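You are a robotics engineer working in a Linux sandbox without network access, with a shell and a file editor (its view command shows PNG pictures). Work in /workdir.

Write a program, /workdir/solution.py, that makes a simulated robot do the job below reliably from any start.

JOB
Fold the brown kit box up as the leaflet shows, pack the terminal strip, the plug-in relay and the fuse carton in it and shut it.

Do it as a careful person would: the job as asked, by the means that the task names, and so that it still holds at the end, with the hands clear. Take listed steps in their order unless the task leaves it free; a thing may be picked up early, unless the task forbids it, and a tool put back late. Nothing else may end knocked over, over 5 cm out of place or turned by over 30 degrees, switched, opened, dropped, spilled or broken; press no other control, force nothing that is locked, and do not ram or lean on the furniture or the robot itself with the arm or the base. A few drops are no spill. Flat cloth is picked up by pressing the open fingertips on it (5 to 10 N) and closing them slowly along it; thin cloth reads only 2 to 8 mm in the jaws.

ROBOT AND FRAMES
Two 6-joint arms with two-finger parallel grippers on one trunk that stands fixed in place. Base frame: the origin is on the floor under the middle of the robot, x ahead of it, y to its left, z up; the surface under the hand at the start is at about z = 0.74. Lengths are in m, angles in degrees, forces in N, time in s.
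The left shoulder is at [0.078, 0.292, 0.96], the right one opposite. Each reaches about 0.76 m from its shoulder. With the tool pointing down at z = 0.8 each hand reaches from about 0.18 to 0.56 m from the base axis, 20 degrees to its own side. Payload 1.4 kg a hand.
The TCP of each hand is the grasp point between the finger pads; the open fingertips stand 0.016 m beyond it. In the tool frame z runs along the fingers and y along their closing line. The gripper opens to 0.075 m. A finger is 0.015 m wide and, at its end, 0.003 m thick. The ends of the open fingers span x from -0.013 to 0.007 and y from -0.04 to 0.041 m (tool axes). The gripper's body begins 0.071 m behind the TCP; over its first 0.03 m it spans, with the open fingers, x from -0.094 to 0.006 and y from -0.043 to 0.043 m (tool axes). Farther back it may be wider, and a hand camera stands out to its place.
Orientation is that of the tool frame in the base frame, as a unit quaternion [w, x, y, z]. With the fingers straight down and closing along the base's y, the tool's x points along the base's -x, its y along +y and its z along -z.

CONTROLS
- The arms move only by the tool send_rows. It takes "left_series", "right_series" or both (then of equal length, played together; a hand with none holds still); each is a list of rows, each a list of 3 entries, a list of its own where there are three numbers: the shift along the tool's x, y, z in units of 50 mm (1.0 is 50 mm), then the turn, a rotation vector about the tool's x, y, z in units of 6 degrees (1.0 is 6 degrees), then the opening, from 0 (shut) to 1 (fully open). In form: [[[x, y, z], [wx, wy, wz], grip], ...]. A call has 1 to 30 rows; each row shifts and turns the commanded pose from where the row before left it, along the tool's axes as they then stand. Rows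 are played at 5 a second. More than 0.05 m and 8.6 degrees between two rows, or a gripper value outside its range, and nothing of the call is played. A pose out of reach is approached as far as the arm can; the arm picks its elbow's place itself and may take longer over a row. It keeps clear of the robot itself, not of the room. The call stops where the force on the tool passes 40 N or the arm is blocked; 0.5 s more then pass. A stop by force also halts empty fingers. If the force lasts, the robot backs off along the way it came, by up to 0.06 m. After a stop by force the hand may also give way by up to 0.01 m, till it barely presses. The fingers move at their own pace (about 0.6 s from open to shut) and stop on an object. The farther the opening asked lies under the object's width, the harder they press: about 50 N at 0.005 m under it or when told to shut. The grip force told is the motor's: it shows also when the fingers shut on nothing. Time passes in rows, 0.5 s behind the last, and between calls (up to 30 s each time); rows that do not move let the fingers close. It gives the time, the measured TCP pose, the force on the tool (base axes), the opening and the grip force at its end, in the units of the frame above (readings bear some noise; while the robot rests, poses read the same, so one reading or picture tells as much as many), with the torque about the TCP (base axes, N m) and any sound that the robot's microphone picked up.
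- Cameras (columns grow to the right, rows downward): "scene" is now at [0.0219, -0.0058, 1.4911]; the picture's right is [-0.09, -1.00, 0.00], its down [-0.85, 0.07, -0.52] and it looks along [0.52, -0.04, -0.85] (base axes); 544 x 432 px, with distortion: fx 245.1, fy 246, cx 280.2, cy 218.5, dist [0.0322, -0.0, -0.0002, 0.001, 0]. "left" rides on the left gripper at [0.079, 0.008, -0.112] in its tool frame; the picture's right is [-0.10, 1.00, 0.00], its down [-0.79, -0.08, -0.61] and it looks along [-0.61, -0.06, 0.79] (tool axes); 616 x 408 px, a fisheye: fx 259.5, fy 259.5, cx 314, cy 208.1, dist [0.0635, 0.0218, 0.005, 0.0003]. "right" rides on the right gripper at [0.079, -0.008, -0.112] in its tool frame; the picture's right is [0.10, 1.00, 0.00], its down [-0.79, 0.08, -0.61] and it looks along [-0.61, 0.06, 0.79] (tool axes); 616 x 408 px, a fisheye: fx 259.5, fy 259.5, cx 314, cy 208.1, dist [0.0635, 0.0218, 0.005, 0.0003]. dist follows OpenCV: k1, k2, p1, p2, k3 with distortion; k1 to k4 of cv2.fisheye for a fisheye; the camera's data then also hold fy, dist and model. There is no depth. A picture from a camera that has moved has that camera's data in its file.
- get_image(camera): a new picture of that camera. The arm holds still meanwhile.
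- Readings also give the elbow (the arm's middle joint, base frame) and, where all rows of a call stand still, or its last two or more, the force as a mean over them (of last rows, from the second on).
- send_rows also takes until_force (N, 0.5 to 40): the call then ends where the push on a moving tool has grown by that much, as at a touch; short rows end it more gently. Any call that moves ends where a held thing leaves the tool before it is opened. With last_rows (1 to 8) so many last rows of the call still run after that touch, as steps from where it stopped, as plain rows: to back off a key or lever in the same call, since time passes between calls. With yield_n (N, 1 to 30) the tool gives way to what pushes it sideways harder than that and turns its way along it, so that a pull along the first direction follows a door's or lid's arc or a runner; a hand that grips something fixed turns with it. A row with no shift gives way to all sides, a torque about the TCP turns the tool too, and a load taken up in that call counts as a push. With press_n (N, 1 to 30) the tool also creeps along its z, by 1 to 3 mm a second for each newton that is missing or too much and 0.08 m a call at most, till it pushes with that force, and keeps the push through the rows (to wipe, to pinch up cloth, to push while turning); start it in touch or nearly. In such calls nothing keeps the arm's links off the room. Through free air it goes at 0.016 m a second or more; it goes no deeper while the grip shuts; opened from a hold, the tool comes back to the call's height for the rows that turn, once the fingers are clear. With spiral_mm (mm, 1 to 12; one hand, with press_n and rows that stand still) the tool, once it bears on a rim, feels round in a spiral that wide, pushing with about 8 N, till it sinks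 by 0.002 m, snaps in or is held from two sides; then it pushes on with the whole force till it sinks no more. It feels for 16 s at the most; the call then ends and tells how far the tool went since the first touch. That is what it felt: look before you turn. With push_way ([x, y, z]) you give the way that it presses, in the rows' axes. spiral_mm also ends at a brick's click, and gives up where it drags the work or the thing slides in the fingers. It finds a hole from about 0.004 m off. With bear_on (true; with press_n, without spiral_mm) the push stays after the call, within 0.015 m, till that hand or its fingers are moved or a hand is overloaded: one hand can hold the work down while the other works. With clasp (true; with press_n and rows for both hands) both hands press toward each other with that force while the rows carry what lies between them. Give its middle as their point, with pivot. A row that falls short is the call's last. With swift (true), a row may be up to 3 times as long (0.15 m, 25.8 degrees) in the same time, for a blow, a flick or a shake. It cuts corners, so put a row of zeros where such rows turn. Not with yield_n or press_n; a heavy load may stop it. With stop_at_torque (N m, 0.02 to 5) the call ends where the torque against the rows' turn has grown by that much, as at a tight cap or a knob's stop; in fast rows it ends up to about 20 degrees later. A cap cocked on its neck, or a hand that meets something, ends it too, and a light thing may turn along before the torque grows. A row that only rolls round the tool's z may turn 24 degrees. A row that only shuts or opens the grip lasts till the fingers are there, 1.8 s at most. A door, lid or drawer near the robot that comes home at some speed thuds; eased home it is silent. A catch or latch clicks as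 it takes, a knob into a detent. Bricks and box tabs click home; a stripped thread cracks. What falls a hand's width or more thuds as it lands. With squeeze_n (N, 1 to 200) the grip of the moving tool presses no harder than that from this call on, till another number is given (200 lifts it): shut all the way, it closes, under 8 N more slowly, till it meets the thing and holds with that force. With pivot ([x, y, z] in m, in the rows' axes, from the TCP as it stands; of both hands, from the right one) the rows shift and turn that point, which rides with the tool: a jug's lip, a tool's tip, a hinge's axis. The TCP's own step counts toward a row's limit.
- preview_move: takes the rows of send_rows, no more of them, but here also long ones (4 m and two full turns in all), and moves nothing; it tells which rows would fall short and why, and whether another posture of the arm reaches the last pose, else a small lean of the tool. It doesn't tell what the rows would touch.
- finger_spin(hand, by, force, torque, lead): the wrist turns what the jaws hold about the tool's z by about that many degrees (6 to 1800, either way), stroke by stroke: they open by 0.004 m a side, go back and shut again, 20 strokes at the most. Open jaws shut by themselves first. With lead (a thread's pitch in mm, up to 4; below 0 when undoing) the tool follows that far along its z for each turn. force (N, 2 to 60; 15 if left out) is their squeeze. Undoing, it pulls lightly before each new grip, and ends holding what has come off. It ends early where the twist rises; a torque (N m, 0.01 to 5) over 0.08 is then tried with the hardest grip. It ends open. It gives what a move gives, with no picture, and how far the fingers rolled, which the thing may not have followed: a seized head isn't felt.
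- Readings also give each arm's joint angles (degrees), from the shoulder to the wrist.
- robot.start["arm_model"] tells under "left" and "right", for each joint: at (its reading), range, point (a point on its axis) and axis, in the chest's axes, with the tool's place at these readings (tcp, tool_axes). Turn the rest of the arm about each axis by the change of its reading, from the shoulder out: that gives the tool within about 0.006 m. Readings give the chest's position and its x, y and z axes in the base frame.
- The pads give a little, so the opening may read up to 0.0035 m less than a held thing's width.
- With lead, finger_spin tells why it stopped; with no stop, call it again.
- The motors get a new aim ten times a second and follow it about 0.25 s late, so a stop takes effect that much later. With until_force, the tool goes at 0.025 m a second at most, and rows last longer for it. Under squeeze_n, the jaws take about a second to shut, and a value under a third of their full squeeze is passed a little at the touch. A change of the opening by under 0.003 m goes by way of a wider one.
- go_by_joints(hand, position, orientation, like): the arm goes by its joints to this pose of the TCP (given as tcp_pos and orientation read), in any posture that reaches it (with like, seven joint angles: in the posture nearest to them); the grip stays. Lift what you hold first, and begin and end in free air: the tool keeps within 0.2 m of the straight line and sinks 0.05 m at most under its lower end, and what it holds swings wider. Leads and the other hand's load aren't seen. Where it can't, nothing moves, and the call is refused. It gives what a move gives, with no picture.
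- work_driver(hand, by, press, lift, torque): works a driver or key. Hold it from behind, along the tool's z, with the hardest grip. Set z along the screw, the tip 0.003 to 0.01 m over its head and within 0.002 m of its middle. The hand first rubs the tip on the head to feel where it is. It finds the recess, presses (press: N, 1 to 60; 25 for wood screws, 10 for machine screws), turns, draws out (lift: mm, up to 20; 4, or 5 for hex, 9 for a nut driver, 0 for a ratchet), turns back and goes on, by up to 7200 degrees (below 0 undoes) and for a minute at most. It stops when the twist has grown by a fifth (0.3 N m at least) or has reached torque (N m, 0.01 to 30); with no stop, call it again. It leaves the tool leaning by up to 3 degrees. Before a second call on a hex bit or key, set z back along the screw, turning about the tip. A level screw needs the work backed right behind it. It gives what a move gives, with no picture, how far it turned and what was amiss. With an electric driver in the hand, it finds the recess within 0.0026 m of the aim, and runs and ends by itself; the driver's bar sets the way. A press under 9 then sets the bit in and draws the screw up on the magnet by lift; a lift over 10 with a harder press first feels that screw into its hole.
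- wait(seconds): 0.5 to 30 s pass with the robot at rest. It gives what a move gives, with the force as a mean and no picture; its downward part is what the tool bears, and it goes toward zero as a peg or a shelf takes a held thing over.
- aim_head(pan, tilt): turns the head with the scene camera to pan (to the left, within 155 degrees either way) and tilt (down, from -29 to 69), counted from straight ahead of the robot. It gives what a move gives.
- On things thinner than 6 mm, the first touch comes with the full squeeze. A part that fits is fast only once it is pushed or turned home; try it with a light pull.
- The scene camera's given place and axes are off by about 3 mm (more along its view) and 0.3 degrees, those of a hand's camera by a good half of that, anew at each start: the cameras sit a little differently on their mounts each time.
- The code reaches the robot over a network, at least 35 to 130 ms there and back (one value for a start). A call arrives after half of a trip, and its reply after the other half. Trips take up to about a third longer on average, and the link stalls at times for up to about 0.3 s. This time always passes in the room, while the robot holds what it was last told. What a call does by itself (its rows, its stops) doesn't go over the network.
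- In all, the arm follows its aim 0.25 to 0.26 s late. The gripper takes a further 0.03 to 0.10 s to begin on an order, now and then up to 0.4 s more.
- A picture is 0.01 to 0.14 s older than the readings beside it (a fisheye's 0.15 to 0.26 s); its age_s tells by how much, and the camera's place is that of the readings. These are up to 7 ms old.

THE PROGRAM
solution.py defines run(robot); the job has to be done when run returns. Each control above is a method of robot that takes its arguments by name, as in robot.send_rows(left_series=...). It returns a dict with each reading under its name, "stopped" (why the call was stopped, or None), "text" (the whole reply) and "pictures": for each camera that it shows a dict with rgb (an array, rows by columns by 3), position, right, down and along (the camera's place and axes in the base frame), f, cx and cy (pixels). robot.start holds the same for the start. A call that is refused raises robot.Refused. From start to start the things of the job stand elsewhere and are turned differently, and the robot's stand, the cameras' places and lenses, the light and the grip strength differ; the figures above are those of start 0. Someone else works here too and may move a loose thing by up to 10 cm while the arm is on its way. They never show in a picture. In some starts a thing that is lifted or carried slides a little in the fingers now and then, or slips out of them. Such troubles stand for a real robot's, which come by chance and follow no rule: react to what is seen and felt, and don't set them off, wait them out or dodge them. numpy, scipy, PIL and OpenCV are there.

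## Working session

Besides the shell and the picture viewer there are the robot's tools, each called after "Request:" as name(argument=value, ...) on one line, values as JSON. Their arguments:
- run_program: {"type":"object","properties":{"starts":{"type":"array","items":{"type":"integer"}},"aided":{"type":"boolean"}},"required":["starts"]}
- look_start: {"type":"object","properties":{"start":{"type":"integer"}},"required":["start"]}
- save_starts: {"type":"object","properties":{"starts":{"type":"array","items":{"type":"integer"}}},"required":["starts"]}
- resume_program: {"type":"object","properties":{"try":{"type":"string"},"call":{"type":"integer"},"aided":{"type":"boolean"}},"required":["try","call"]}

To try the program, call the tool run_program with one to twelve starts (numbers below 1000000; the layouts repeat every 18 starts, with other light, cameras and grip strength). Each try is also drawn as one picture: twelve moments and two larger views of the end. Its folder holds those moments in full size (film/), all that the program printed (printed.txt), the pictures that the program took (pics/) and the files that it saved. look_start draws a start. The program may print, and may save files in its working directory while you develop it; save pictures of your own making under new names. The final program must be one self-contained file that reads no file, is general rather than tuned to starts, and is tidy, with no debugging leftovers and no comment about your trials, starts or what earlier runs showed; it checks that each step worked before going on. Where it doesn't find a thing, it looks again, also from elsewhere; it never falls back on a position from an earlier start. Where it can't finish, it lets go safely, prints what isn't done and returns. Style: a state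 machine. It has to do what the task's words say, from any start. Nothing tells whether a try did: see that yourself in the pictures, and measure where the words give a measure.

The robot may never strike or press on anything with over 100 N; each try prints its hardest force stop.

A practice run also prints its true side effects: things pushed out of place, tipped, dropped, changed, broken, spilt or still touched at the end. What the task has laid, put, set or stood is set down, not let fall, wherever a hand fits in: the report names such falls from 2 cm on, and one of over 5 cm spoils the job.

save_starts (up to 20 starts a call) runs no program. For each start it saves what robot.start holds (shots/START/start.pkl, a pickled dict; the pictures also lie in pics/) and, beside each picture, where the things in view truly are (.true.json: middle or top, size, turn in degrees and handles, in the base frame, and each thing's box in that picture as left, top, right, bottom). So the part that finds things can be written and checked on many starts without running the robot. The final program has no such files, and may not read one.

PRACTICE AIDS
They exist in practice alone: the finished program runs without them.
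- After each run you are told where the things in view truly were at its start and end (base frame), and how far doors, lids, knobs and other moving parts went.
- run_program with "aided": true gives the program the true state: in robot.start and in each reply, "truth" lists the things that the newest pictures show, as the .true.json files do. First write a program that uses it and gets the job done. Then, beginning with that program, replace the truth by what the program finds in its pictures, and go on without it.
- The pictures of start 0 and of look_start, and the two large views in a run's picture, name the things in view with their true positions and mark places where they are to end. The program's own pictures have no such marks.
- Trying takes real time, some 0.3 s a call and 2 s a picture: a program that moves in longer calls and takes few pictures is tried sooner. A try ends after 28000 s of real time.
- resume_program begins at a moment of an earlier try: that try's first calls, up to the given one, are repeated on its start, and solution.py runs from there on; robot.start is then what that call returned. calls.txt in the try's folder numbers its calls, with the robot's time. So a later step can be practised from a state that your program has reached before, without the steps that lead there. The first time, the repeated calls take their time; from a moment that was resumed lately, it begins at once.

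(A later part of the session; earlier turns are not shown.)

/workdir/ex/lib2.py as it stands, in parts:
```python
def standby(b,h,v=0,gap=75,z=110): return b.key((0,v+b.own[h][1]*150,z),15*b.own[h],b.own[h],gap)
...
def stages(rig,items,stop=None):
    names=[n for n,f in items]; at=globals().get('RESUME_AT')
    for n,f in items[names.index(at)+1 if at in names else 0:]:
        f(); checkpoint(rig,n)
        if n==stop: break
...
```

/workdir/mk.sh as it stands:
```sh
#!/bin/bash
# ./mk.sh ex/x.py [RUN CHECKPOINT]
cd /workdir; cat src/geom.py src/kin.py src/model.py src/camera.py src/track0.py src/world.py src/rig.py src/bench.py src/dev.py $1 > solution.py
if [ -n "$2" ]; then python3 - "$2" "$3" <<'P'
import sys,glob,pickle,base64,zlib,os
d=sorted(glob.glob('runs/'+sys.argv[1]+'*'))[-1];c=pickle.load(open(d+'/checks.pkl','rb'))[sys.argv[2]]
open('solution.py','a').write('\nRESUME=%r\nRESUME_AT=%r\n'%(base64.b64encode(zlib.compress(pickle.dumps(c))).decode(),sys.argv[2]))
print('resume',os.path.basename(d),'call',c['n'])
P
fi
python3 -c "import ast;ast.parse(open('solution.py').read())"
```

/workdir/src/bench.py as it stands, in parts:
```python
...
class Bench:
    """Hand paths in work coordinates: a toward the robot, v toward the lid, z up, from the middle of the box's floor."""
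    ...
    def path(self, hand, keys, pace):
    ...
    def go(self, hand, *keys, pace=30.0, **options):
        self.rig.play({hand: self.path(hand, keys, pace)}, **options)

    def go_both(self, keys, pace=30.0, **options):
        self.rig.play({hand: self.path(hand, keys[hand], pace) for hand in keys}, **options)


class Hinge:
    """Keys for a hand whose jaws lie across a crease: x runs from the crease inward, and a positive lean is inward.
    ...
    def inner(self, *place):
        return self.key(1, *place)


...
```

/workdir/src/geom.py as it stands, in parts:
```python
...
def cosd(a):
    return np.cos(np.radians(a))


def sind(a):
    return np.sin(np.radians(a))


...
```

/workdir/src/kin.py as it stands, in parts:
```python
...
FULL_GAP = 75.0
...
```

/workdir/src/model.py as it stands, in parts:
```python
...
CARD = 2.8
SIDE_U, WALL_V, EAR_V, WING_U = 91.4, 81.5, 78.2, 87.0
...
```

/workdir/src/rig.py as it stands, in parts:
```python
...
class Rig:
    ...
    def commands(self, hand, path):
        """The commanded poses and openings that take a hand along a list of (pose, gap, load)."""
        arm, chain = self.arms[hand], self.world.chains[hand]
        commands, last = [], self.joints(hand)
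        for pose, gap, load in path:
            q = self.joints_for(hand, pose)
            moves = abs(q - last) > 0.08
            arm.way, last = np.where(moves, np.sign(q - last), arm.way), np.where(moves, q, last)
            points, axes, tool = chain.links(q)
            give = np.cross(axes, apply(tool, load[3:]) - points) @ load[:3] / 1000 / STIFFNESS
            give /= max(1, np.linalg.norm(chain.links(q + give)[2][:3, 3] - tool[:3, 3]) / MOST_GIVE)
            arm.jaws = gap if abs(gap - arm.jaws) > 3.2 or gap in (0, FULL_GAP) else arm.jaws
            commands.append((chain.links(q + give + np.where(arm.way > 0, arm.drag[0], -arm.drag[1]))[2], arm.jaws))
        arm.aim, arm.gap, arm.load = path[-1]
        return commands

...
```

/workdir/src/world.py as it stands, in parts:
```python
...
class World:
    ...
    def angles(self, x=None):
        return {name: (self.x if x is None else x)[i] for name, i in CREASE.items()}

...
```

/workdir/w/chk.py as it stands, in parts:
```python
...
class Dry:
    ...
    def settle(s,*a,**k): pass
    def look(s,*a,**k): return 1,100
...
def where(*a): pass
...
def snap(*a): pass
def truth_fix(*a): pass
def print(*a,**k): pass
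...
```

```bash
cd /workdir; cat src/kin.py src/camera.py src/track0.py src/world.py
```

```text
# ---------------------------------------------------------------- the arm's kinematics

JOINTS = [0, 1, 3, 4, 5, 6]
FINGER_REACH = 16.0
FULL_GAP = 75.0


class Chain:
    """Forward and inverse kinematics of one arm, from the robot's own description."""

    def __init__(self, start, hand):
        model = start["arm_model"][hand]
        chest = 1000 * np.array(start["chest position"])
        self.side = 1 if hand == "left" else -1
        self.at = np.array(model["at"])[JOINTS]
        self.limits = np.array(model["range"])[JOINTS]
        self.points = 1000 * np.array(model["point"])[JOINTS] + chest
        self.axes = unit(np.array(model["axis"])[JOINTS])
        u, _, vt = np.linalg.svd(np.array(model["tool_axes"]).T)
        self.tool = frame(u @ vt, 1000 * np.array(model["tcp"]) + chest)
        points, _, tool = self.links([0, 0, 90, 0, 90, 0])
        self.column = np.array([*points[0][:2], points[1][2]])
        self.shoulder_offset = points[1][0] - points[0][0]
        self.upper = points[2][2] - points[1][2]
        fore = points[3] - points[2]
        self.fore, self.fore_bend = np.hypot(fore[0], fore[2]), np.degrees(np.arctan2(fore[2], fore[0]))
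        self.wrist_offset = points[4][0] - points[3][0]
        self.wrist = apply(inverse(tool), [points[4][0], points[5][1], points[5][2]])

    def links(self, q):
        """Joint points, joint axes and the tool's pose at joint angles q."""
        T, points, axes = np.eye(4), [], []
        for point, axis, angle in zip(self.points, self.axes, q - self.at):
            points.append(apply(T, point))
            axes.append(T[:3, :3] @ axis)
            T = T @ about(point, axis, angle)
        return np.array(points), np.array(axes), T @ self.tool

    def solve(self, T):
        """Joint angles for a tool pose, and the least room (degrees) that they leave to any limit."""
        w = apply(T, self.wrist) - self.column
        yaw = np.degrees(np.arctan2(w[1], w[0]))
        R = turn(Z, -yaw) @ T[:3, :3]
        swing = np.degrees(np.arcsin(np.clip(R[1, 2], -1, 1)))
        pitch = np.degrees(np.arctan2(-R[2, 2], R[0, 2]))
        rest = turn(Z, -swing) @ turn(Y, -pitch) @ R
        roll = np.degrees(np.arctan2(rest[2, 1], rest[1, 1]))
        out = np.hypot(w[0], w[1]) - self.shoulder_offset - self.wrist_offset * cosd(pitch)
        up = w[2] + self.wrist_offset * sind(pitch)
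        c = (out ** 2 + up ** 2 - self.upper ** 2 - self.fore ** 2) / (2 * self.upper * self.fore)
        bend = np.degrees(np.arccos(np.clip(c, -1, 1)))
        lean = np.degrees(np.arctan2(out, up) - np.arctan2(self.fore * sind(bend), self.upper + self.fore * cosd(bend)))
        elbow = bend + self.fore_bend
        q = np.array([-self.side * yaw, lean, elbow, pitch - lean - elbow + 90, 90 + self.side * swing, -self.side * roll])
        room = min((q - self.limits[:, 0]).min(), (self.limits[:, 1] - q).min(), bend - 10 - 200 * max(c - 1, 0))
        return q, room

    def jacobian(self, q):
        """Tool shift (mm) and turn (degrees) for one degree of each joint."""
        points, axes, T = self.links(q)
        return np.vstack([np.radians(np.cross(axes, T[:3, 3] - points)).T, axes.T])


# ---------------------------------------------------------------- pictures

class Picture:
    """One picture with its lens and its camera's reported pose."""

    def __init__(self, data):
        self.rgb = np.asarray(data["rgb"], float)
        self.fisheye = data["model"] == "fisheye"
        self.focal = np.array([data["f"], data["fy"]])
        self.centre = np.array([data["cx"], data["cy"]])
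        self.dist = np.array(data["dist"], float)
        u, _, vt = np.linalg.svd(np.stack([data["right"], data["down"], data["along"]], 1))
        self.pose = frame(u @ vt, 1000 * np.array(data["position"]))
        self.smooth = gaussian_filter(self.rgb, (0.7, 0.7, 0))
        self.usable = np.zeros(self.rgb.shape[:2], np.uint8)
        self.usable[3:-3, 3:-3] = 1
        if self.fisheye:
            rows, cols = np.indices(self.usable.shape)
            self.usable[np.hypot(cols - self.centre[0], rows - self.centre[1]) > 1.14 * self.focal[0]] = 0

    def pixels(self, points):
        """Pixels of points given in the camera's frame."""
        k, xy = self.dist, points[..., :2]
        if self.fisheye:
            r = np.linalg.norm(xy, axis=-1, keepdims=True) + 1e-9
            t = np.minimum(np.arctan2(r, points[..., 2:]), 1.6)
            return self.centre + self.focal * xy / r * t * np.polyval([k[3], k[2], k[1], k[0], 1], t * t)
        xy = xy / np.maximum(points[..., 2:], 1.0)
        r2 = np.sum(xy * xy, -1, keepdims=True)
        skew = 2 * xy * (xy @ k[[3, 2]])[..., None] + r2 * k[[3, 2]]
        return self.centre + self.focal * (xy * np.polyval([k[4], k[1], k[0], 1], r2) + skew)

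    def rays(self, pixels):
        """Unit rays, in the camera's frame, through pixels."""
        K = np.array([[self.focal[0], 0, self.centre[0]], [0, self.focal[1], self.centre[1]], [0, 0, 1]])
        undistort = cv2.fisheye.undistortPoints if self.fisheye else cv2.undistortPoints
        xy = undistort(np.array(pixels, float).reshape(-1, 1, 2), K, self.dist)[:, 0]
        return unit(np.c_[xy, np.ones(len(xy))])

    def sample(self, pixels):
        where = [pixels[..., 1], pixels[..., 0]]
        return np.stack([map_coordinates(self.smooth[..., c], where, order=1, mode="nearest") for c in range(3)], -1)

    def sees(self, pixels):
        return map_coordinates(self.usable, [pixels[..., 1], pixels[..., 0]], order=0) > 0


# ---------------------------------------------------------------- edge tracking

def box_points(x, y, z):
    return np.array([(a, b, c) for a in x for b in y for c in z], float)


def hand_parts(gap):
    """Convex parts of a hand in the tool frame."""
    # Cross-sections of a finger: z, x of its back edge, thickness there and at its front edge.
    rings = [(16, -7, 3, 3), (-10, -29, 5, 9), (-32, -53, 6, 17), (-52, -92, 8, 27), (-64, -92, 8, 27)]
    parts = [box_points((-94, 6), (-46, 46), (-84, -64)), box_points((-90, -14), (-30, 30), (-200, -84))]
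    for sign in (1, -1):
        corners = np.array([[(x, sign * (gap / 2 + y), z) for x, y in ((x0, 0), (x0, t0), (6, 0), (6, t1))] for z, x0, t0, t1 in rings])
        parts += [corners[i:i + 2].reshape(-1, 3) for i in range(len(rings) - 1)]
    return parts


CAMERA_PARTS = [box_points((66, 104), (-24, 24), (-136, -98)), box_points((-14, 70), (-14, 14), (-120, -106))]


def blot(picture, eye, parts, margin):
    """Mark the pixels covered by convex parts as unusable."""
    for part in parts:
        a, b = np.triu_indices(len(part), 1)
        points = apply(inverse(eye), np.concatenate([part[a] + s * (part[b] - part[a]) for s in (0, 0.33, 0.67, 1)]))
        points = points[points[:, 2] > 0.2 * np.linalg.norm(points, axis=1)]
        if len(points) > 2:
            hull = cv2.convexHull(np.round(picture.pixels(points)).astype(np.int32))
            cv2.fillConvexPoly(picture.usable, hull, 0)
            cv2.polylines(picture.usable, [hull], True, 0, 2 * margin)


def visible_edges(picture, eye, angles):
    """The model's edge points that a camera at `eye` (box frame) should see."""
    frames = panel_frames(angles)
    F = np.array([frames[name] for name in PANELS])[EDGE_PANEL]
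    R, normal = F[:, :3, :3], F[:, :3, 2]
    low = np.einsum("nij,nj->ni", R, EDGE_PLACE) + F[:, :3, 3]
    along = np.einsum("nij,nj->ni", R, EDGE_ALONG)
    outward = np.cross(along, normal)
    ray = unit(low - eye[:3, 3])
    facing = -np.sign(np.sum(ray * normal, 1))
    lit_rim = (np.sum(ray * outward, 1) < 0) & (outward[:, 2] > 0.3)
    height = CARD * ((facing > 0) ^ lit_rim)
    points = low + height[:, None] * normal
    across = unit(np.cross(along, ray))
    across *= np.sign(np.sum(across * outward, 1))[:, None]
    pixel = np.linalg.norm(points - eye[:3, 3], axis=1, keepdims=True) / picture.focal[0]
    own, own_depth, own_face = cast(frames, eye[:3, 3], points - 1.5 * pixel * across)
    other, other_depth, other_face = cast(frames, eye[:3, 3], points + 1.5 * pixel * across)
    far, _, _ = cast(frames, eye[:3, 3], points + 3.0 * pixel * across)
    clear = (own == EDGE_PANEL) & (abs(np.sum(ray * normal, 1)) > 0.1)
    outline = clear & (other < 0) & (far < 0)
    normals = np.array([frames[name][:3, 2] for name in PANELS])
    shade = abs(normals[other][:, 2] * other_face - normal[:, 2] * facing)
    inner = clear & (other >= 0) & (other == far) & (shade > 0.4) & (other_depth > 0.97)
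    k = np.flatnonzero(outline | inner)
    return dict(k=k, points=points[k], along=along[k], across=across[k], outline=outline[k], frames=frames,
                darker=np.sign(normal[k, 2] * facing[k] - normals[other[k]][:, 2] * other_face[k]))


def find_edges(picture, eye, edges, reach):
    """Search across each model edge for the picture's edge: pixel normals, offsets and strengths."""
    back = inverse(eye)
    at = picture.pixels(apply(back, edges["points"]))
    t = unit(picture.pixels(apply(back, edges["points"] + edges["along"])) - at)
    n = np.c_[t[:, 1], -t[:, 0]]
    n *= np.sign(np.sum(n * (picture.pixels(apply(back, edges["points"] + edges["across"])) - at), 1))[:, None]
    s = np.arange(-reach - 1.5, reach + 1.6, 0.5)
    line = at[:, None] + s[None, :, None] * n[:, None]
    colour = picture.sample(line)
    red, brown = colour[..., 0], colour[..., 0] - colour[..., 2]
    value = np.where(edges["outline"][:, None], 0.4 * red + brown, edges["darker"][:, None] * red)
    drop = value[:, :-4] - value[:, 4:]
    seen = picture.sees(line)
    drop[~(seen[:, :-4] & seen[:, 4:])] = 0
    s = s[2:-2]
    best = 1 + np.argmax((drop * np.exp(-0.5 * (s / reach) ** 2))[:, 1:-1], 1)
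    rows = np.arange(len(best))
    a, b, c = drop[rows, best - 1], drop[rows, best], drop[rows, best + 1]
    offset = s[best] + 0.5 * np.clip(0.5 * (a - c) / np.minimum(a - 2 * b + c, -1e-6), -1, 1)
    return n, offset, b, picture.sees(at)


# ---------------------------------------------------------------- what is known of the box, the arms and the cameras

TABLE_Z = 740.0
HANDS = ("left", "right")
BOX, HEAD = slice(0, 3), slice(3, 9)
OFFSET = {"left": slice(9, 15), "right": slice(15, 21)}
PLAY = {"left": slice(21, 27), "right": slice(27, 33)}
MOUNT = {"left": slice(33, 36), "right": slice(36, 39)}
CREASE = {name: 39 + i for i, name in enumerate(CREASES)}
PLAY_SPREAD = np.array([0.25, 0.2, 0.3, 0.35, 0.3, 0.3])


class World:
    """A Kalman filter over the box's place, its crease angles and the errors of the arms and cameras."""

    def __init__(self, start):
        self.chains = {hand: Chain(start, hand) for hand in HANDS}
        self.mounts = {hand: inverse(read_pose(start, hand)) @ Picture(start["pictures"][hand]).pose for hand in HANDS}
        self.x = np.zeros(39 + len(CREASES))
        spread = np.full(len(self.x), 0.05)
        spread[HEAD] = [0.3, 0.3, 0.3, 4, 4, 5]
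        for hand in HANDS:
            spread[OFFSET[hand]] = [0.8, 1.0, 1.5, 2.5, 2.5, 2.5]
            spread[PLAY[hand]] = PLAY_SPREAD
            spread[MOUNT[hand]] = [1.0, 1.0, 0.5]
        self.cov = np.diag(spread ** 2)

    def reset(self, index, value, spread):
        self.x[index] = value
        self.cov[index, :] = self.cov[:, index] = 0
        k = np.arange(len(self.x))[index]
        self.cov[k, k] = np.square(spread)

    def loosen(self, shift, yaw):
        """Allow for the box having moved."""
        self.cov[BOX, BOX] += np.diag(np.square([shift, shift, yaw]))

    def expect(self, name, angle, spread=0.05):
        self.reset(CREASE[name], angle, spread)

    def angles(self, x=None):
        return {name: (self.x if x is None else x)[i] for name, i in CREASE.items()}

    def box(self, x=None):
        a, b, yaw = (self.x if x is None else x)[BOX]
        return frame(turn(Z, yaw), (a, b, TABLE_Z))

    def error(self, hand, q, x=None):
        """The rigid map from the pose that is read at joint angles q to the true pose."""
        x = self.x if x is None else x
        chain = self.chains[hand]
        return chain.links(q + x[OFFSET[hand]] + x[PLAY[hand]])[2] @ inverse(chain.links(q)[2])

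    def tool(self, hand, reply, x=None):
        return self.error(hand, np.array(reply[hand + "_joint angles"])[JOINTS], x) @ read_pose(reply, hand)

    def eye(self, camera, picture, reply, x=None):
        """A camera's true pose in the base frame."""
        x = self.x if x is None else x
        if camera == "scene":
            return picture.pose @ frame(from_rotvec(x[HEAD][:3]), x[HEAD][3:])
        q = np.array(reply[camera + "_joint angles"])[JOINTS]
        return self.error(camera, q, x) @ shifted(picture.pose, read_pose(reply, camera)[:3, :3] @ x[MOUNT[camera]])

    def hide_arms(self, camera, picture, reply):
        eye = self.eye(camera, picture, reply)
        for hand in HANDS:
            parts = hand_parts(1000 * reply[hand + "_finger_gap"])
            if hand == camera:
                blot(picture, self.mounts[hand], parts, 4)
                continue
            tool = self.tool(hand, reply)
            joints = self.chains[hand].links(np.array(reply[hand + "_joint angles"])[JOINTS])[0]
            cube = box_points(*[(-38, 38)] * 3)
            parts = [apply(tool, part) for part in parts + CAMERA_PARTS]
            parts += [np.vstack([a + cube, b + cube]) for a, b in zip(joints[1:4], joints[2:5])]
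            blot(picture, eye, parts, 3)

    def track(self, camera, picture, reply, reaches=(12, 8, 5, 3, 3)):
        """Fit the state to a picture's edges. Gives the share of the model's edges that it found, and their number."""
        if camera != "scene":
            self.reset(PLAY[camera], 0, PLAY_SPREAD)
        self.hide_arms(camera, picture, reply)
        own = [HEAD] if camera == "scene" else [OFFSET[camera], PLAY[camera], MOUNT[camera]]
        rigid = np.concatenate([np.arange(len(self.x))[s] for s in [BOX] + own])
        prior = np.linalg.inv(self.cov)
        x = self.x.copy()
        for reach in reaches:
            eye = inverse(self.box(x)) @ self.eye(camera, picture, reply, x)
            edges = visible_edges(picture, eye, self.angles(x))
            normals, offsets, strengths, seen = find_edges(picture, eye, edges, reach)
            k = seen & (strengths > 6)
            points, offsets, panel = edges["points"][k], offsets[k], EDGE_PANEL[edges["k"][k]]
            local = apply(inverse(eye), points)
            slope = np.stack([np.sum((picture.pixels(local + 0.1 * a) - picture.pixels(local)) * normals[k], 1) * 10 for a in np.eye(3)], 1)
            J = np.zeros((len(points), len(x)))
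            for i in rigid:
                y = x.copy()
                y[i] += 0.01
                moved = apply(inverse(self.eye(camera, picture, reply, y)) @ self.box(y), points)
                J[:, i] = np.sum((moved - local) * slope, 1) * 100
            for name, i in CREASE.items():
                parent, (u, v), axis, _ = PANELS[name]
                F = edges["frames"][parent]
                motion = np.radians(np.cross(F[:3, :3] @ axis, points - apply(F, [u, v, CARD / 2]))) @ eye[:3, :3]
                J[:, i] = np.sum(motion * slope, 1) * CARRIES[name][panel]
            step = np.zeros(len(x))
            for _ in range(6):
                misses = offsets - J @ step
                weights = 1 / (1 + (4 * misses / reach) ** 2) / (0.5 * reach) ** 2
                information = J.T @ (J * weights[:, None]) + prior
                step = np.linalg.solve(information, J.T @ (weights * offsets) + prior @ (self.x - x))
            x += step
        self.x, self.cov = x, np.linalg.inv(information)
        return np.sum(abs(misses) < 1.2) / max(seen.sum(), 1), int(seen.sum())
```

```bash
cd /workdir; ls w; cat w/chk.py w/tools.py /tmp/d.py w/zoom.py w/pr.sh; ls runs | tail -8
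```

```text
ba.py
cal1.py
cal_004.pkl
cal_exp.py
cam.py
chk.py
fing.py
hand.py
id1.py
kin1.py
leaf.png
lib0.py
m.png
mont.py
p1.py
p2.py
p3.py
poses.json
pr.sh
t1.py
t2.py
t3.py
t4.py
tools.py
top.py
zoom.py
# dry run: plays an experiment against a stand-in robot and reports joint room, hand clearance and body clearance
import sys,base64,zlib
exec(open('/workdir/w/tools.py').read())
def body_gap(T):
    P=apply(T,np.array([[-37,0,-62],[90,0,-120],[-44,0,-166.]]));r=np.array([76,28,40])
    return (np.hypot(np.maximum(P[:,0]-150,0),np.maximum(P[:,2]-880,0))-r).min()
class Fake:
    def __init__(s): s.n=0
    def __getattr__(s,n): return lambda **k:{}
class Dry:
    def __init__(s,box):
        s.world=World(S0); s.world.reset(BOX,box,[1,1,1]); s.robot=Fake()
        s.arms={h:Arm(frame(turn(Z,-sg*60)@DOWN,(330,sg*330,900))) for h,sg in zip(HANDS,(1,-1))}; s.worst={}; s.tag=''
    def note(s,k,v,info):
        k=(s.tag,k)
        if k not in s.worst or v<s.worst[k][0]: s.worst[k]=(v,info)
    joints_for,commands,line,move=Rig.joints_for,Rig.commands,Rig.line,Rig.move
    def joints(s,h): return s.world.chains[h].solve(s.arms[h].aim)[0]
    def play(s,paths,rest=0,**o):
        C={h:s.commands(h,p) for h,p in paths.items()}
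        for i in range(max(map(len,paths.values()))):
            for h,p in paths.items():
                a=s.arms[h]; a.aim,a.gap,a.load=p[min(i,len(p)-1)]; a.command=C[h][min(i,len(p)-1)][0]
                ch=s.world.chains[h]; q,r=ch.solve(a.command); at=apply(inverse(s.world.box())@a.aim,[0,0,16])
                s.note('room '+h[0],min(r,q[2]-35),(np.round(at),np.round(q)));s.note('body '+h[0],body_gap(a.command),np.round(at))
            if i%2==0 or i==len(p)-1:
                L,R=s.arms['left'],s.arms['right']; gl,gr=round(L.gap/15)*15,round(R.gap/15)*15
                s.note('hands',min(between(L.aim,gl,R.aim,gr),between(L.command,gl,R.command,gr)),np.round(at))
    def by_joints(s,h,T): s.arms[h].aim=s.arms[h].command=T; s.arms[h].load=NO_LOAD
    def settle(s,*a,**k): pass
    def look(s,*a,**k): return 1,100
    def gap(s,h): return s.arms[h].gap
    def report(s,all=False):
        for (t,k),(v,i) in s.worst.items():
            if all or v<{'r':8,'b':10,'h':45}[k[0]]: _print('  ',t,k,round(v),i)
def where(*a): pass
def felt(*a): pass
def snap(*a): pass
def truth_fix(*a): pass
def print(*a,**k): pass
class Any(dict):
    def get(s,*a): return 90
def true_state(r): return None,Any()
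def checkpoint(rig,n): rig.tag='after '+n
guarded=lambda f:f
if __name__=='__main__':
    exec(open(sys.argv[1]).read())
    for box in eval(sys.argv[2]) if len(sys.argv)>2 else [(400,50,180)]:
        rig=Dry(box); run(rig,rig.world); _print(box); rig.report(len(sys.argv)>3)
import sys,pickle,glob,json,time
QUIET=1
exec(''.join(open(f'/workdir/src/{n}.py').read() for n in ['geom','kin','model','camera','track0','world','rig','bench','dev']))
from scipy.spatial import ConvexHull,cKDTree
S0=pickle.load(open('/workdir/shots/1/start.pkl','rb'))
CH={h:Chain(S0,h) for h in HANDS}
def cloud(parts,step=6):
    out=[]
    for P in parts:
        H=ConvexHull(P)
        for a,b,c in P[H.simplices]:
            n=int(max(np.linalg.norm(a-b),np.linalg.norm(a-c))/step)+1
            i,j=np.indices((n+1,n+1));k=i+j<=n
            out.append(a+np.outer(i[k]/n,b-a)+np.outer(j[k]/n,c-a))
    P=np.vstack(out);_,k=np.unique(np.round(P/(step*.6)),axis=0,return_index=True);return np.vstack([P[k]]+list(parts))
_c={}
CAM2=[box_points((72,102),(-20,20),(-134,-102)),box_points((-14,75),(-12,12),(-119,-107))]
def handcloud(gap):
    g=round(gap)
    if g not in _c:
        parts=hand_parts(g);a=np.linspace(0,2*np.pi,12,endpoint=False)
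        parts[1]=np.array([(-44+30*np.cos(t),30*np.sin(t),z) for t in a for z in (-84,-200)])
        _c[g]=cloud(parts+CAM2+[box_points((-94,-66),(-25,25),(-106,-84))])
    return _c[g]
def between(TL,gl,TR,gr):
    return cKDTree(apply(TL,handcloud(gl))).query(apply(TR,handcloud(gr)))[0].min()
def panel_gaps(T,gap,angles,skip=0):
    P0=handcloud(gap);P=apply(T,P0[P0[:,2]<16.5-skip]);F=panel_frames(angles);out={}
    for n in PANELS:
        Q=apply(inverse(F[n]),P);o=np.array(PANELS[n][3],float);a=o;b=np.roll(o,-1,0)
        t=np.clip(np.einsum('pek,ek->pe',Q[:,None,:2]-a,b-a)/np.sum((b-a)**2,1),0,1)
        d=np.linalg.norm(Q[:,None,:2]-a-t[...,None]*(b-a),axis=2).min(1);d[inside(o,Q)]=0
        out[n]=np.hypot(d,np.maximum(abs(Q[:,2]-1.4)-1.4,0)).min()
    return out
def draw(scenes,file='/workdir/w/m.png',views=((90,0),(0,0),(0,90),(35,30)),size=380,scale=1.0,centre=(0,0,70)):
    rows=[]
    for angles,hands,label in scenes:
        F=panel_frames(angles);polys=[]
        for n in PANELS:
            o=np.array(PANELS[n][3],float);polys.append((apply(F[n],np.c_[o,np.full(len(o),1.4)]),(120,175,215)))
        for (T,gap),col in zip(hands,[(200,120,90),(90,160,90)]):
            for P in hand_parts(gap)+CAM2:
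                P=apply(T,P)
                for s in ConvexHull(P).simplices: polys.append((P[s],col))
        row=[]
        for az,el in views:
            d=np.array([cosd(az)*cosd(el),sind(az)*cosd(el),sind(el)]);r=np.array([-sind(az),cosd(az),0]);u=np.cross(d,r)
            im=np.full((size,size,3),255,np.uint8)
            for P,col in sorted(polys,key=lambda t:t[0].mean(0)@d):
                Q=P-centre;uv=(np.c_[size/2+Q@r*scale,size/2-Q@u*scale]*16).astype(np.int32)
                nn=unit(np.cross(P[1]-P[0],P[-1]-P[0]));sh=.6+.4*abs(nn@unit([.3,.5,.8]))
                cv2.fillPoly(im,[uv],[c*sh for c in col],cv2.LINE_AA,4)
                if col[0]==120: cv2.polylines(im,[uv],True,(0,0,100),1,cv2.LINE_AA,4)
            cv2.putText(im,f'{label} {az},{el}',(3,14),0,.45,(0,0,0));row.append(im)
        rows.append(np.hstack(row))
    cv2.imwrite(file,np.vstack(rows))
D=turn(Z,180)@DOWN
I4=np.eye(4)
def fold_pose(hinge,inward,along,x,z,lean,tilt=0,tip=0):
    """hinge point, inward dir, along = direction in which the hand leans by tilt (camera side). lean>0: hand leans inward. tip: offset of the reference fingertip toward inward"""
    zt=-(np.array(inward)*sind(lean)+Z*cosd(lean)); xt=np.array(along,float)
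    zt,xt=zt*cosd(tilt)-xt*sind(tilt),xt*cosd(tilt)+zt*sind(tilt)
    R=np.c_[xt,np.cross(zt,xt),zt]; n=np.array(inward)*cosd(lean)-Z*sind(lean)
    return frame(R,np.array(hinge)+x*np.array(inward)+z*Z-n*tip-R@[0,0,16])
exec(open('/workdir/ex/lib2.py').read())
def run(rig,w):
    b=Bench(rig); h,o=b.fore,b.aft
    w.expect('top',13); b.go_both({h:[standby(b,h)],o:[standby(b,o,120)]})
    rig.tag='fr'; raise_front(b); w.expect('front',55); rig.tag='roll'; roll_front(b)
import sys,cv2,numpy as np,glob,os
# zoom.py run x0 y0 x1 y1 scale cols idx-range(list position)
d=sorted(glob.glob(f'/workdir/runs/{sys.argv[1]}*'))[-1];x0,y0,x1,y1=map(int,sys.argv[2:6]);sc=float(sys.argv[6]);cols=int(sys.argv[7])
fs=sorted(glob.glob(d+'/pics/*.png'));sel=[]
for a in sys.argv[8:]: sel+=eval('fs[%s]'%a) if ':' in a else [fs[int(a)]]
ims=[]
for f in sel:
    im=cv2.imread(f)
    if 'scene' not in f: im=cv2.rotate(im,cv2.ROTATE_180)
    im=cv2.resize((255*(im[y0:y1,x0:x1]/255.)**.65).astype(np.uint8),None,fx=sc,fy=sc,interpolation=cv2.INTER_CUBIC)
    cv2.putText(im,os.path.basename(f)[:-4],(5,18),0,0.6,(0,255,255),2);ims.append(im)
while len(ims)%cols: ims.append(ims[0]*0)
cv2.imwrite('/workdir/w/m.png',np.vstack([np.hstack(ims[i:i+cols]) for i in range(0,len(ims),cols)]))
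#!/bin/bash
d=$(ls -d /workdir/runs/$1* | sort -V | tail -1); cat $d/log.txt $d/printed.txt | grep -v '^  *\(File "[</]\|[~^]\|got\|_play\|self\|raise\)' | sed 's/np.float64//g'
034_start1
035_start1
036_start1
037_start1
038_start1
039_start1
040_start1
041_start1
```

View /workdir/start0/pics/000_scene.png

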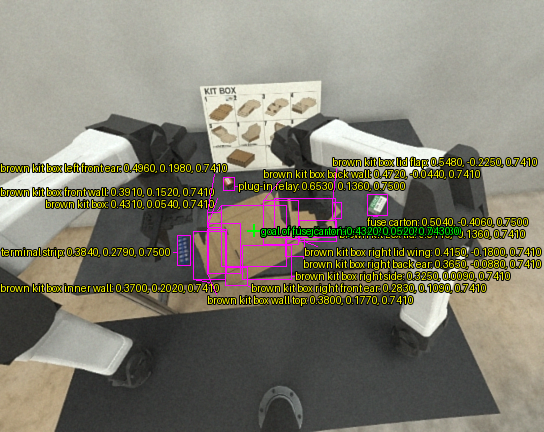

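```bash
cd /workdir; python3 - <<'E'
s=open('src/rig.py').read()
s=s.replace("""            arm.jaws = gap if abs(gap - arm.jaws) > 3.2 or gap in (0, FULL_GAP) else arm.jaws
""","""            gap = path[-1][1] if abs(gap - path[-1][1]) <= 3.2 else gap
            arm.jaws = gap if abs(gap - arm.jaws) > 3.2 or gap in (0, FULL_GAP) else arm.jaws
""")
open('src/rig.py','w').write(s)
E
cat >> ex/lib2.py <<'E'
def span(d,L,a,lean):
    r=np.arange(0,L+.1,.25)[:,None]; p=r*[-cosd(a),sind(a)]+1.4*np.array([-sind(a),1-cosd(a)])-[d,CARD+3*sind(lean)]
    return (p@[-cosd(lean),sind(lean)])[p@[sind(lean),cosd(lean)]>=0].max()
def stroke(b,h,H,L,a0,peak,d=36,top=33,N=22,hold=15):
    rig=b.rig; d=min(d,68-L*cosd(a0))
    b.go(h,H.inner(d,L*sind(a0)+22,-2,75)); rig.settle(h); rig.look(h)
    b.go(h,H.inner(d,9,-2,75),pace=12); rig.settle(h)
    b.go(h,H.inner(d,2,-2,75),H.inner(d,CARD,0,75,0,-N),pace=3); where(b,h,'pinned')
    keys=[]
    for a in np.linspace(a0,peak,9):
        lean=top*np.clip((a-a0)/max(105-a0,40),0,1); keys.append(H.inner(d,CARD,lean,min(75,span(d,L,a,lean)-2*(a-a0)/(peak-a0)),0,-N))
    b.go(h,*keys,pace=4,rest=2,squeeze_n=200); where(b,h,'bent'); print('asked',keys[-1][1],rig.reply[h+'_gripper_force']); snap(rig,h); rig.robot.wait(seconds=hold); snap(rig,h)
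    b.go(h,H.inner(d,CARD,top*.6,75,0,-N),H.inner(d,CARD,5,75),H.inner(d,L+25,0,75),pace=12); truth_fix(rig,h)
E
cat > ex/e14.py <<'E'
@guarded
def run(rig,w):
    b=Bench(rig); h,o=b.fore,b.aft
    def over():
        for s in (1,-1): stroke(b,h,Hinge(b,(s*SIDE_U,-30),-s*A,-V,15),48,w.angles()['side',s*b.near],148)
    stages(rig,[('side1',None),('over',over)])
E
cat > /tmp/d.py <<'E'
exec(open('/workdir/ex/lib2.py').read())
def run(rig,w):
    b=Bench(rig); h,o=b.fore,b.aft
    b.go_both({h:[standby(b,h)],o:[standby(b,o,120)]})
    for t in (12,20):
      for s in (1,-1):
        rig.tag=f's{s} t{t}'; stroke(b,h,Hinge(b,(s*SIDE_U,-30),-s*A,-V,t),48,50,148)
E
sed -i 's/^class Dry:/class Dry:\n    reply={"left_gripper_force":0,"right_gripper_force":0}/' w/chk.py
python3 w/chk.py /tmp/d.py "[(345,50,180),(365,50,180),(385,50,180),(405,50,180)]"; w/pr.sh 038 | head -40
```

```text
(345, 50, 180)
   s1 t12 body l -8 [ 93. -30.   4.]
   s1 t20 body l -12 [ 93. -30.   5.]
(365, 50, 180)
   s1 t20 body l 6 [ 93. -30.   5.]
(385, 50, 180)
(405, 50, 180)
#139 squeezed left tip [ 75.2 -33.3   1.8] off [ 5.8 -3.3 -2.2] gap 65.2 q [ 46  27 127  15  81 -42]
#140 leant left tip [ 74.9 -35.2   1.5] off [ 5.5 -5.2 -3.3] gap 61.3 q [ 37  42 100  49  66 -51]
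#141  left truth ([0.396, 0.051, 0.741], 180.0, 0) {'s+': 34.4, 'be+': 0.9}
#143  left truth ([0.397, 0.051, 0.741], 180.0, 0) {'s+': 11.2, 'be+': 0.9}
#158 bite e 9.9 lean -20 left tip [139.  -34.8   2.8] off [ 3.6 -4.8  0.2] gap 25.5 q [ 54  17 148 -13  92 -39]
#159 top left tip [103.8 -33.5  37.4] off [ 1.  -3.5 -1.7] gap 8.1 q [ 48  12 141   0  86 -43]
#160  left truth ([0.422, 0.052, 0.748], -179.0, 4) {'back': 1.1, 's+': 34.4, 'be+': 0.9, 'w-': 0.8}
#162 back left tip [113.7 -29.3  32.8] off [-4.8  0.7  2.1] gap 7.6 q [ 52  12 146  -7  92 -40]
#164  left truth ([0.419, 0.051, 0.742], -179.0, 0) {'s+': 15.5, 'be+': 0.8, 'w-': 0.9}
#175 bite e 13.4 lean -18 left tip [137.  -33.1   2.8] off [ 3.1 -3.1  0.3] gap 29.7 q [ 49  19 143  -9  88 -42]
#176 top left tip [ 89.3 -31.8  36.6] off [-3.2 -1.8 -0.1] gap 7.6 q [ 37  24 121  21  73 -49]
#177  left truth ([0.443, 0.052, 0.743], -178.0, 1) {'s+': 63.5, 'be+': 0.8, 'w-': 1.1}
#179 back left tip [107.2 -30.4  32.4] off [-2.9 -0.4  0.1] gap 6.2 q [ 47  15 139  -3  88 -43]
#181  left truth ([0.435, 0.054, 0.742], -178.0, 0) {'s+': 33.4, 'be+': 0.8, 'w-': 1.1}
#190 bite e 26.4 lean -4 left tip [134.  -31.3   3. ] off [ 3.6 -1.3  1.1] gap 43.4 q [ 38  26 128   8  75 -47]
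#191 top left tip [162.1 -28.8  15.8] off [-10.3   5.3  -3.4] gap 2.5 q [ 31  57  84  69  50 -61]
#192  left truth ([0.364, 0.042, 0.744], 178.0, 1) {'back': 1.5, 's+': 133.3, 'be+': -1.9, 's-': 80.6, 'w-': 1.3}
#194 back left tip [147.7 -35.7  21.3] off [ 1.8 -3.5 -2.3] gap 2.5 q [ 42  19 134   9  76 -43]
#196  left truth ([0.385, 0.058, 0.742], -178.0, 0) {'s+': 79.5, 'be+': -1.4, 'w-': 1.3}
== checkpoint side1 at call 199
#202 pin right tip [ 0.7 51.7  2.2] off [ 0.7  1.7 -2.1] gap 0.0 q [31 49 95 20 64 32]
#208 swept left tip [-92.7 -48.4  41.9] off [-30.1  11.5  13.6] gap 0.0 q [ 19  38 100  23  62 -65]
#209  left truth ([0.384, 0.057, 0.741], -178.0, 0) {'inner': 0.9, 's+': 79.5, 'be+': -1.4, 's-': 93.9, 'be-': -1.1, 'w-': 1.3}
#211  left truth ([0.384, 0.057, 0.741], -178.0, 0) {'inner': 0.9, 's+': 79.4, 'be+': -1.3, 's-': 93.1, 'be-': -1.1, 'w-': 1.2}
#213  left truth ([0.383, 0.057, 0.741], -178.0, 0) {'inner': 0.9, 's+': 79.4, 'be+': -1.3, 's-': 81.4, 'be-': -1.1, 'w-': 1.2}
#221 swept left tip [ 92.5 -58.5  25.2] off [28.6  1.3 -3.2] gap 0.0 q [ 30  18 135  14  61 -52]
#222  left truth ([0.384, 0.057, 0.742], -178.0, 0) {'inner': 1.1, 's+': 105.7, 'fe+': 6.0, 'be+': -1.3, 's-': 81.4, 'be-': -1.1, 'w-': 1.2}
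#224  left truth ([0.384, 0.056, 0.741], -178.0, 0) {'inner': 1.1, 's+': 106.3, 'fe+': 0.7, 'be+': -1.3, 's-': 81.4, 'be-': -1.0, 'w-': 1.2}
#226  left truth ([0.386, 0.057, 0.741], -179.0, 0) {'inner': 1.0, 's+': 79.5, 'be+': -1.3, 's-': 81.3, 'be-': -1.0, 'w-': 1.2}
== checkpoint fears at call 230
#233 pin left tip [  1.  -51.8  -0.4] off [ 1.  -1.8 -4.7] gap 0.0 q [ 15  42 109  19  60  21]
#239 swept right tip [-82.8  44.1  40.4] off [-20.4 -15.7  12.1] gap 0.0 q [ 34  48  81  28  66 -55]
#240  right truth ([0.386, 0.057, 0.741], -179.0, 0) {'inner': 1.0, 's+': 79.5, 's-': 68.5, 'be-': 156.3, 'w-': 1.2}
#242  right truth ([0.386, 0.057, 0.741], -179.0, 0) {'inner': 0.9, 's+': 79.5, 's-': 68.5, 'be-': 157.8, 'w-': 1.1}
#244  right truth ([0.386, 0.057, 0.741], -179.0, 0) {'inner': 0.9, 's+': 79.5, 's-': 68.7, 'be-': 94.6, 'w-': 1.1}
#251 swept right tip [93.  60.6 24.3] off [29.2  0.8 -4.1] gap 0.0 q [ 46  30 117  16  66 -42]
#252  right truth ([0.387, 0.057, 0.742], -179.0, 0) {'front': 0.7, 'inner': 0.9, 'back': -1.4, 's+': 104.7, 'be+': 11.5, 's-': 68.7, 'be-': 94.6}
#254  right truth ([0.387, 0.058, 0.742], -179.0, 0) {'inner': 0.9, 's+': 105.9, 'be+': 7.0, 's-': 68.7, 'be-': 94.5}
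#256  right truth ([0.389, 0.057, 0.741], -177.0, 0) {'inner': 0.9, 's+': 79.5, 'be+': 1.6, 's-': 68.7, 'be-': 94.5}
== checkpoint bears at call 260
```

```bash
cd /workdir; cat ex/lib2.py ex/e14.py > ex/cur.py; ./mk.sh ex/cur.py 038 side1; w/pr.sh 037 | sed -n 1,30p | cut -c1-150
```

```text
resume 038_start1 call 199
#41  left truth ([0.352, 0.051, 0.742], 180.0, 0) {}
== checkpoint at-1 at call 43
#53 down left tip [-70.  -33.7   2.3] off [-0.6 -3.7 -1.8] gap 73.9 q [ 29  55  74  47  77 -60]
#54 squeezed left tip [-72.4 -33.7   1.5] off [-3.  -3.7 -2.4] gap 64.7 q [ 29  54  77  44  78 -60]
#55 leant left tip [-66.9 -31.5   0.2] off [ 2.5 -1.5 -4.6] gap 42.6 q [ 36  37 112   6  91 -56]
#56  left truth ([0.355, 0.051, 0.741], 179.0, 0) {'s-': 5.1}
#58  left truth ([0.354, 0.051, 0.741], 179.0, 0) {'s-': 5.1}
#65 down left tip [-68.9 -32.5   3.1] off [ 0.3 -2.5 -0.9] gap 74.2 q [ 29  56  73  48  77 -60]
#66 squeezed left tip [-72.7 -32.3   2.3] off [-3.5 -2.3 -1.7] gap 59.4 q [ 29  54  77  44  78 -60]
#67 leant left tip [-67.  -28.2  -0.9] off [ 2.2  1.8 -6. ] gap 36.1 q [ 38  35 120  -7  96 -56]
#68  left truth ([0.351, 0.052, 0.741], 180.0, 0) {'s-': 9.8}
#70  left truth ([0.349, 0.052, 0.741], -180.0, 0) {'s-': 9.8}
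#84 down left tip [-69.7 -33.9   2.6] off [-1.  -3.9 -1.4] gap 73.9 q [ 29  54  76  46  78 -59]
#85 squeezed left tip [-71.8 -33.9   2.3] off [-3.1 -3.9 -1.7] gap 63.6 q [ 29  52  80  43  78 -59]
#86 leant left tip [-61.2 -33.   -3.5] off [ 7.5 -3.  -8.6] gap 28.6 q [ 38  34 121  -6  96 -55]
#87  left truth ([0.34, 0.053, 0.741], -179.0, 0) {'s-': 18.3}
#89  left truth ([0.338, 0.053, 0.742], -179.0, 0) {'s-': 18.3}
#97 bite e 15.6 lean -15 left tip [-138.6  -28.2    3.7] off [-5.2  1.8  2. ] gap 33.3 q [ 26  64  57  64  71 -60]
#98 top left tip [-86.8 -25.3  41.2] off [-2.5  4.7  7.3] gap 2.0 q [ 35  31 111  16  87 -52]
#99  left truth ([0.338, 0.053, 0.741], -178.0, 0) {'s-': 104.6}
#101  left truth ([0.338, 0.053, 0.741], -178.0, 0) {'s-': 104.7}
#102 back left tip [-104.1  -28.9   38. ] off [1.1 1.1 6.3] gap 2.0 q [ 27  57  63  66  69 -59]
#104  left truth ([0.339, 0.053, 0.741], -178.0, 0) {'s-': 56.1}
#114 bite e 26.4 lean -4 left tip [-117.7  -29.8   13.9] off [-0.2  0.2  0.2] gap 22.1 q [ 29  49  82  44  75 -57]
#115 top left tip [-72.7 -24.7  14.6] off [ 3.6  5.3 -4. ] gap 2.2 q [ 48  35 137 -35 114 -51]
#116  left truth ([0.332, 0.046, 0.743], -176.0, 1) {'back': 0.9, 's-': 136.4, 'fe-': -1.5, 'be-': -2.1}
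#118  left truth ([0.332, 0.046, 0.742], -176.0, 1) {'back': 0.7, 's-': 136.7, 'fe-': -3.1, 'be-': -3.2}
#119 back left tip [-92.3 -32.9  19.6] off [ 2.8 -2.9 -3.4] gap 2.2 q [ 30  46  87  42  76 -56]
#121  left truth ([0.336, 0.053, 0.742], -178.0, 0) {'s-': 81.4, 'fe-': -1.2, 'be-': -1.2}
== checkpoint side-1 at call 124
```

Request:
resume_program(try="038_start1", call=199, aided=true)

```text
start 1: the program ran to its end; ended at 378 s after 35 calls; force stops 0; side effects: none; picture: runs/042_start1/film.png
truly, at the start (base frame, m): brown kit box middle [0.376, 0.073, 0.741], turned -179.0 degrees; terminal strip middle [0.473, 0.29, 0.75], turned 171.0 degrees; brown kit box inside top [0.376, 0.071, 0.743], turned -179.0 degrees; plug-in relay middle [0.428, 0.355, 0.75], turned -50.0 degrees; fuse carton middle [0.4, -0.413, 0.75], turned -79.0 degrees; brown kit box right back ear middle [0.263, -0.035, 0.741], turned to 0.0 degrees (shut 90.0, open 0.0); brown kit box right lid wing middle [0.275, -0.139, 0.741], turned to 0.0 degrees (shut 90.0, open 0.0); brown kit box back wall middle [0.378, -0.033, 0.741], turned to -0.0 degrees (shut 90.0, open 0.0); brown kit box lid middle [0.38, -0.134, 0.741], turned to 0.0 degrees (shut 90.0, open 0.0); brown kit box right side middle [0.26, 0.07, 0.741], turned to 0.0 degrees (shut 90.0, open 0.0); brown kit box lid flap middle [0.382, -0.23, 0.741], turned to 0.0 degrees (shut 90.0, open 0.0); brown kit box left lid wing middle [0.486, -0.134, 0.741], turned to 0.0 degrees (shut 90.0, open 0.0); brown kit box left back ear middle [0.493, -0.03, 0.741], turned to 0.0 degrees (shut 90.0, open 0.0); brown kit box right front ear middle [0.258, 0.178, 0.741], turned to -0.0 degrees (shut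 90.0, open 0.0); brown kit box left side middle [0.491, 0.075, 0.741], turned to 0.0 degrees (shut 90.0, open 0.0); brown kit box front wall middle [0.373, 0.178, 0.741], turned to -0.0 degrees (shut 90.0, open 0.0)
truly, at the end (base frame, m): brown kit box middle [0.38, 0.059, 0.741], turned -177.0 degrees; terminal strip middle [0.473, 0.29, 0.75], turned 171.0 degrees; brown kit box inside top [0.38, 0.057, 0.743], turned -177.0 degrees; fuse carton middle [0.4, -0.413, 0.75], turned -79.0 degrees; brown kit box left side middle [0.475, 0.064, 0.765], turned to 81.4 degrees (shut 90.0, open 0.0); brown kit box left front ear middle [0.469, 0.171, 0.765], turned to -0.9 degrees (shut 90.0, open 0.0); brown kit box lid flap middle [0.395, -0.243, 0.742], turned to 0.2 degrees (shut 90.0, open 0.0); brown kit box lid middle [0.39, -0.147, 0.742], turned to -0.0 degrees (shut 90.0, open 0.0); brown kit box left back ear middle [0.48, -0.042, 0.765], turned to -1.1 degrees (shut 90.0, open 0.0); brown kit box front wall middle [0.374, 0.164, 0.742], turned to 0.1 degrees (shut 90.0, open 0.0); brown kit box wall top middle [0.373, 0.192, 0.742], turned to 0.1 degrees (shut 90.0, open 0.0); brown kit box left lid wing middle [0.496, -0.145, 0.742], turned to 1.2 degrees (shut 90.0, open 0.0); brown kit box right lid wing middle [0.285, -0.156, 0.742], turned to 0.3 degrees (shut 90.0, open 0.0); brown kit box inner wall middle [0.371, 0.218, 0.742], turned to -0.0 degrees (shut 90.0, open 0.0); brown kit box back wall middle [0.385, -0.047, 0.742], turned to 0.0 degrees (shut 90.0, open 0.0); leaflet middle [0.673, 0.026, 0.873], turned -86.0 degrees
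truly, parts that move: brown kit box right back ear turns from 90 (shut) to 0 (open) degrees: 0 at the start, -7.9 to 0 on the way, -0 at the end; brown kit box right lid wing turns from 90 (shut) to 0 (open) degrees: 0 at the start, 0 to 0.3 on the way, 0.3 at the end; brown kit box back wall turns from 90 (shut) to 0 (open) degrees: -0 at the start, -0 to 0.1 on the way, 0 at the end; brown kit box lid turns from 90 (shut) to 0 (open) degrees: 0 at the start, -0.1 to 0 on the way, -0 at the end; brown kit box right side turns from 90 (shut) to 0 (open) degrees: 0 at the start, 0 to 138.3 on the way, 81.9 at the end; brown kit box lid flap turns from 90 (shut) to 0 (open) degrees: 0 at the start, 0 to 0.2 on the way, 0.2 at the end; brown kit box left lid wing turns from 90 (shut) to 0 (open) degrees: 0 at the start, 0 to 1.3 on the way, 1.2 at the end; brown kit box left back ear turns from 90 (shut) to 0 (open) degrees: 0 at the start, -1.1 to 0 on the way, -1.1 at the end
```

```bash
cd /workdir; w/pr.sh | cut -c1-170
```

```text
#210 pinned left tip [ 59.2 -32.8   2.1] off [ 3.8 -2.8 -2. ] gap 74.5 q [ 42  26 128  15  77 -43]
#211 bent left tip [ 67.8 -35.4   3.2] off [12.4 -5.4 -2.4] gap 19.0 q [ 30  54  84  64  58 -57]
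asked 17.665743381702452 4.8
#212  left truth ([0.382, 0.058, 0.741], -178.0, 0) {'s+': 138.1, 'fe+': -7.3, 'be+': -7.3, 's-': 80.6, 'fe-': -1.0, 'w-': 1.3}
#214  left truth ([0.383, 0.058, 0.741], -178.0, 0) {'s+': 138.3, 'fe+': -7.9, 'be+': -7.9, 's-': 80.6, 'fe-': -1.0, 'w-': 1.3}
#216  left truth ([0.384, 0.059, 0.742], -178.0, 0) {'s+': 82.2, 's-': 80.6, 'fe-': -1.0, 'w-': 1.3}
#226 pinned left tip [-55.2 -30.4   2.3] off [ 0.2 -0.4 -1.8] gap 75.0 q [ 26  52  79  39  75 -60]
#227 bent left tip [-56.3 -30.    3.7] off [-0.9  0.  -1.8] gap 18.5 q [ 36  34 126 -18  94 -57]
asked 17.665743381702452 1.2
#228  left truth ([0.379, 0.059, 0.741], -177.0, 0) {'s+': 81.9, 's-': 127.2, 'fe-': -1.0, 'be-': -1.1, 'w-': 1.2}
#230  left truth ([0.379, 0.059, 0.741], -177.0, 0) {'s+': 81.9, 's-': 127.2, 'fe-': -0.9, 'be-': -1.1, 'w-': 1.2}
#232  left truth ([0.38, 0.059, 0.741], -177.0, 0) {'s+': 81.9, 's-': 81.4, 'fe-': -0.9, 'be-': -1.1, 'w-': 1.2}
== checkpoint over at call 234
```

```bash
cd /workdir; ls runs/042*/pics/*.png | xargs -n1 basename | tr '\n' ' '; python3 w/zoom.py 042 130 40 490 330 1.4 3 3:13
```

```text
245_left.png 252_left.png 254_left.png 257_left.png 259_left.png 264_left.png 269_left.png 272_left.png 274_left.png 276_left.png 
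```

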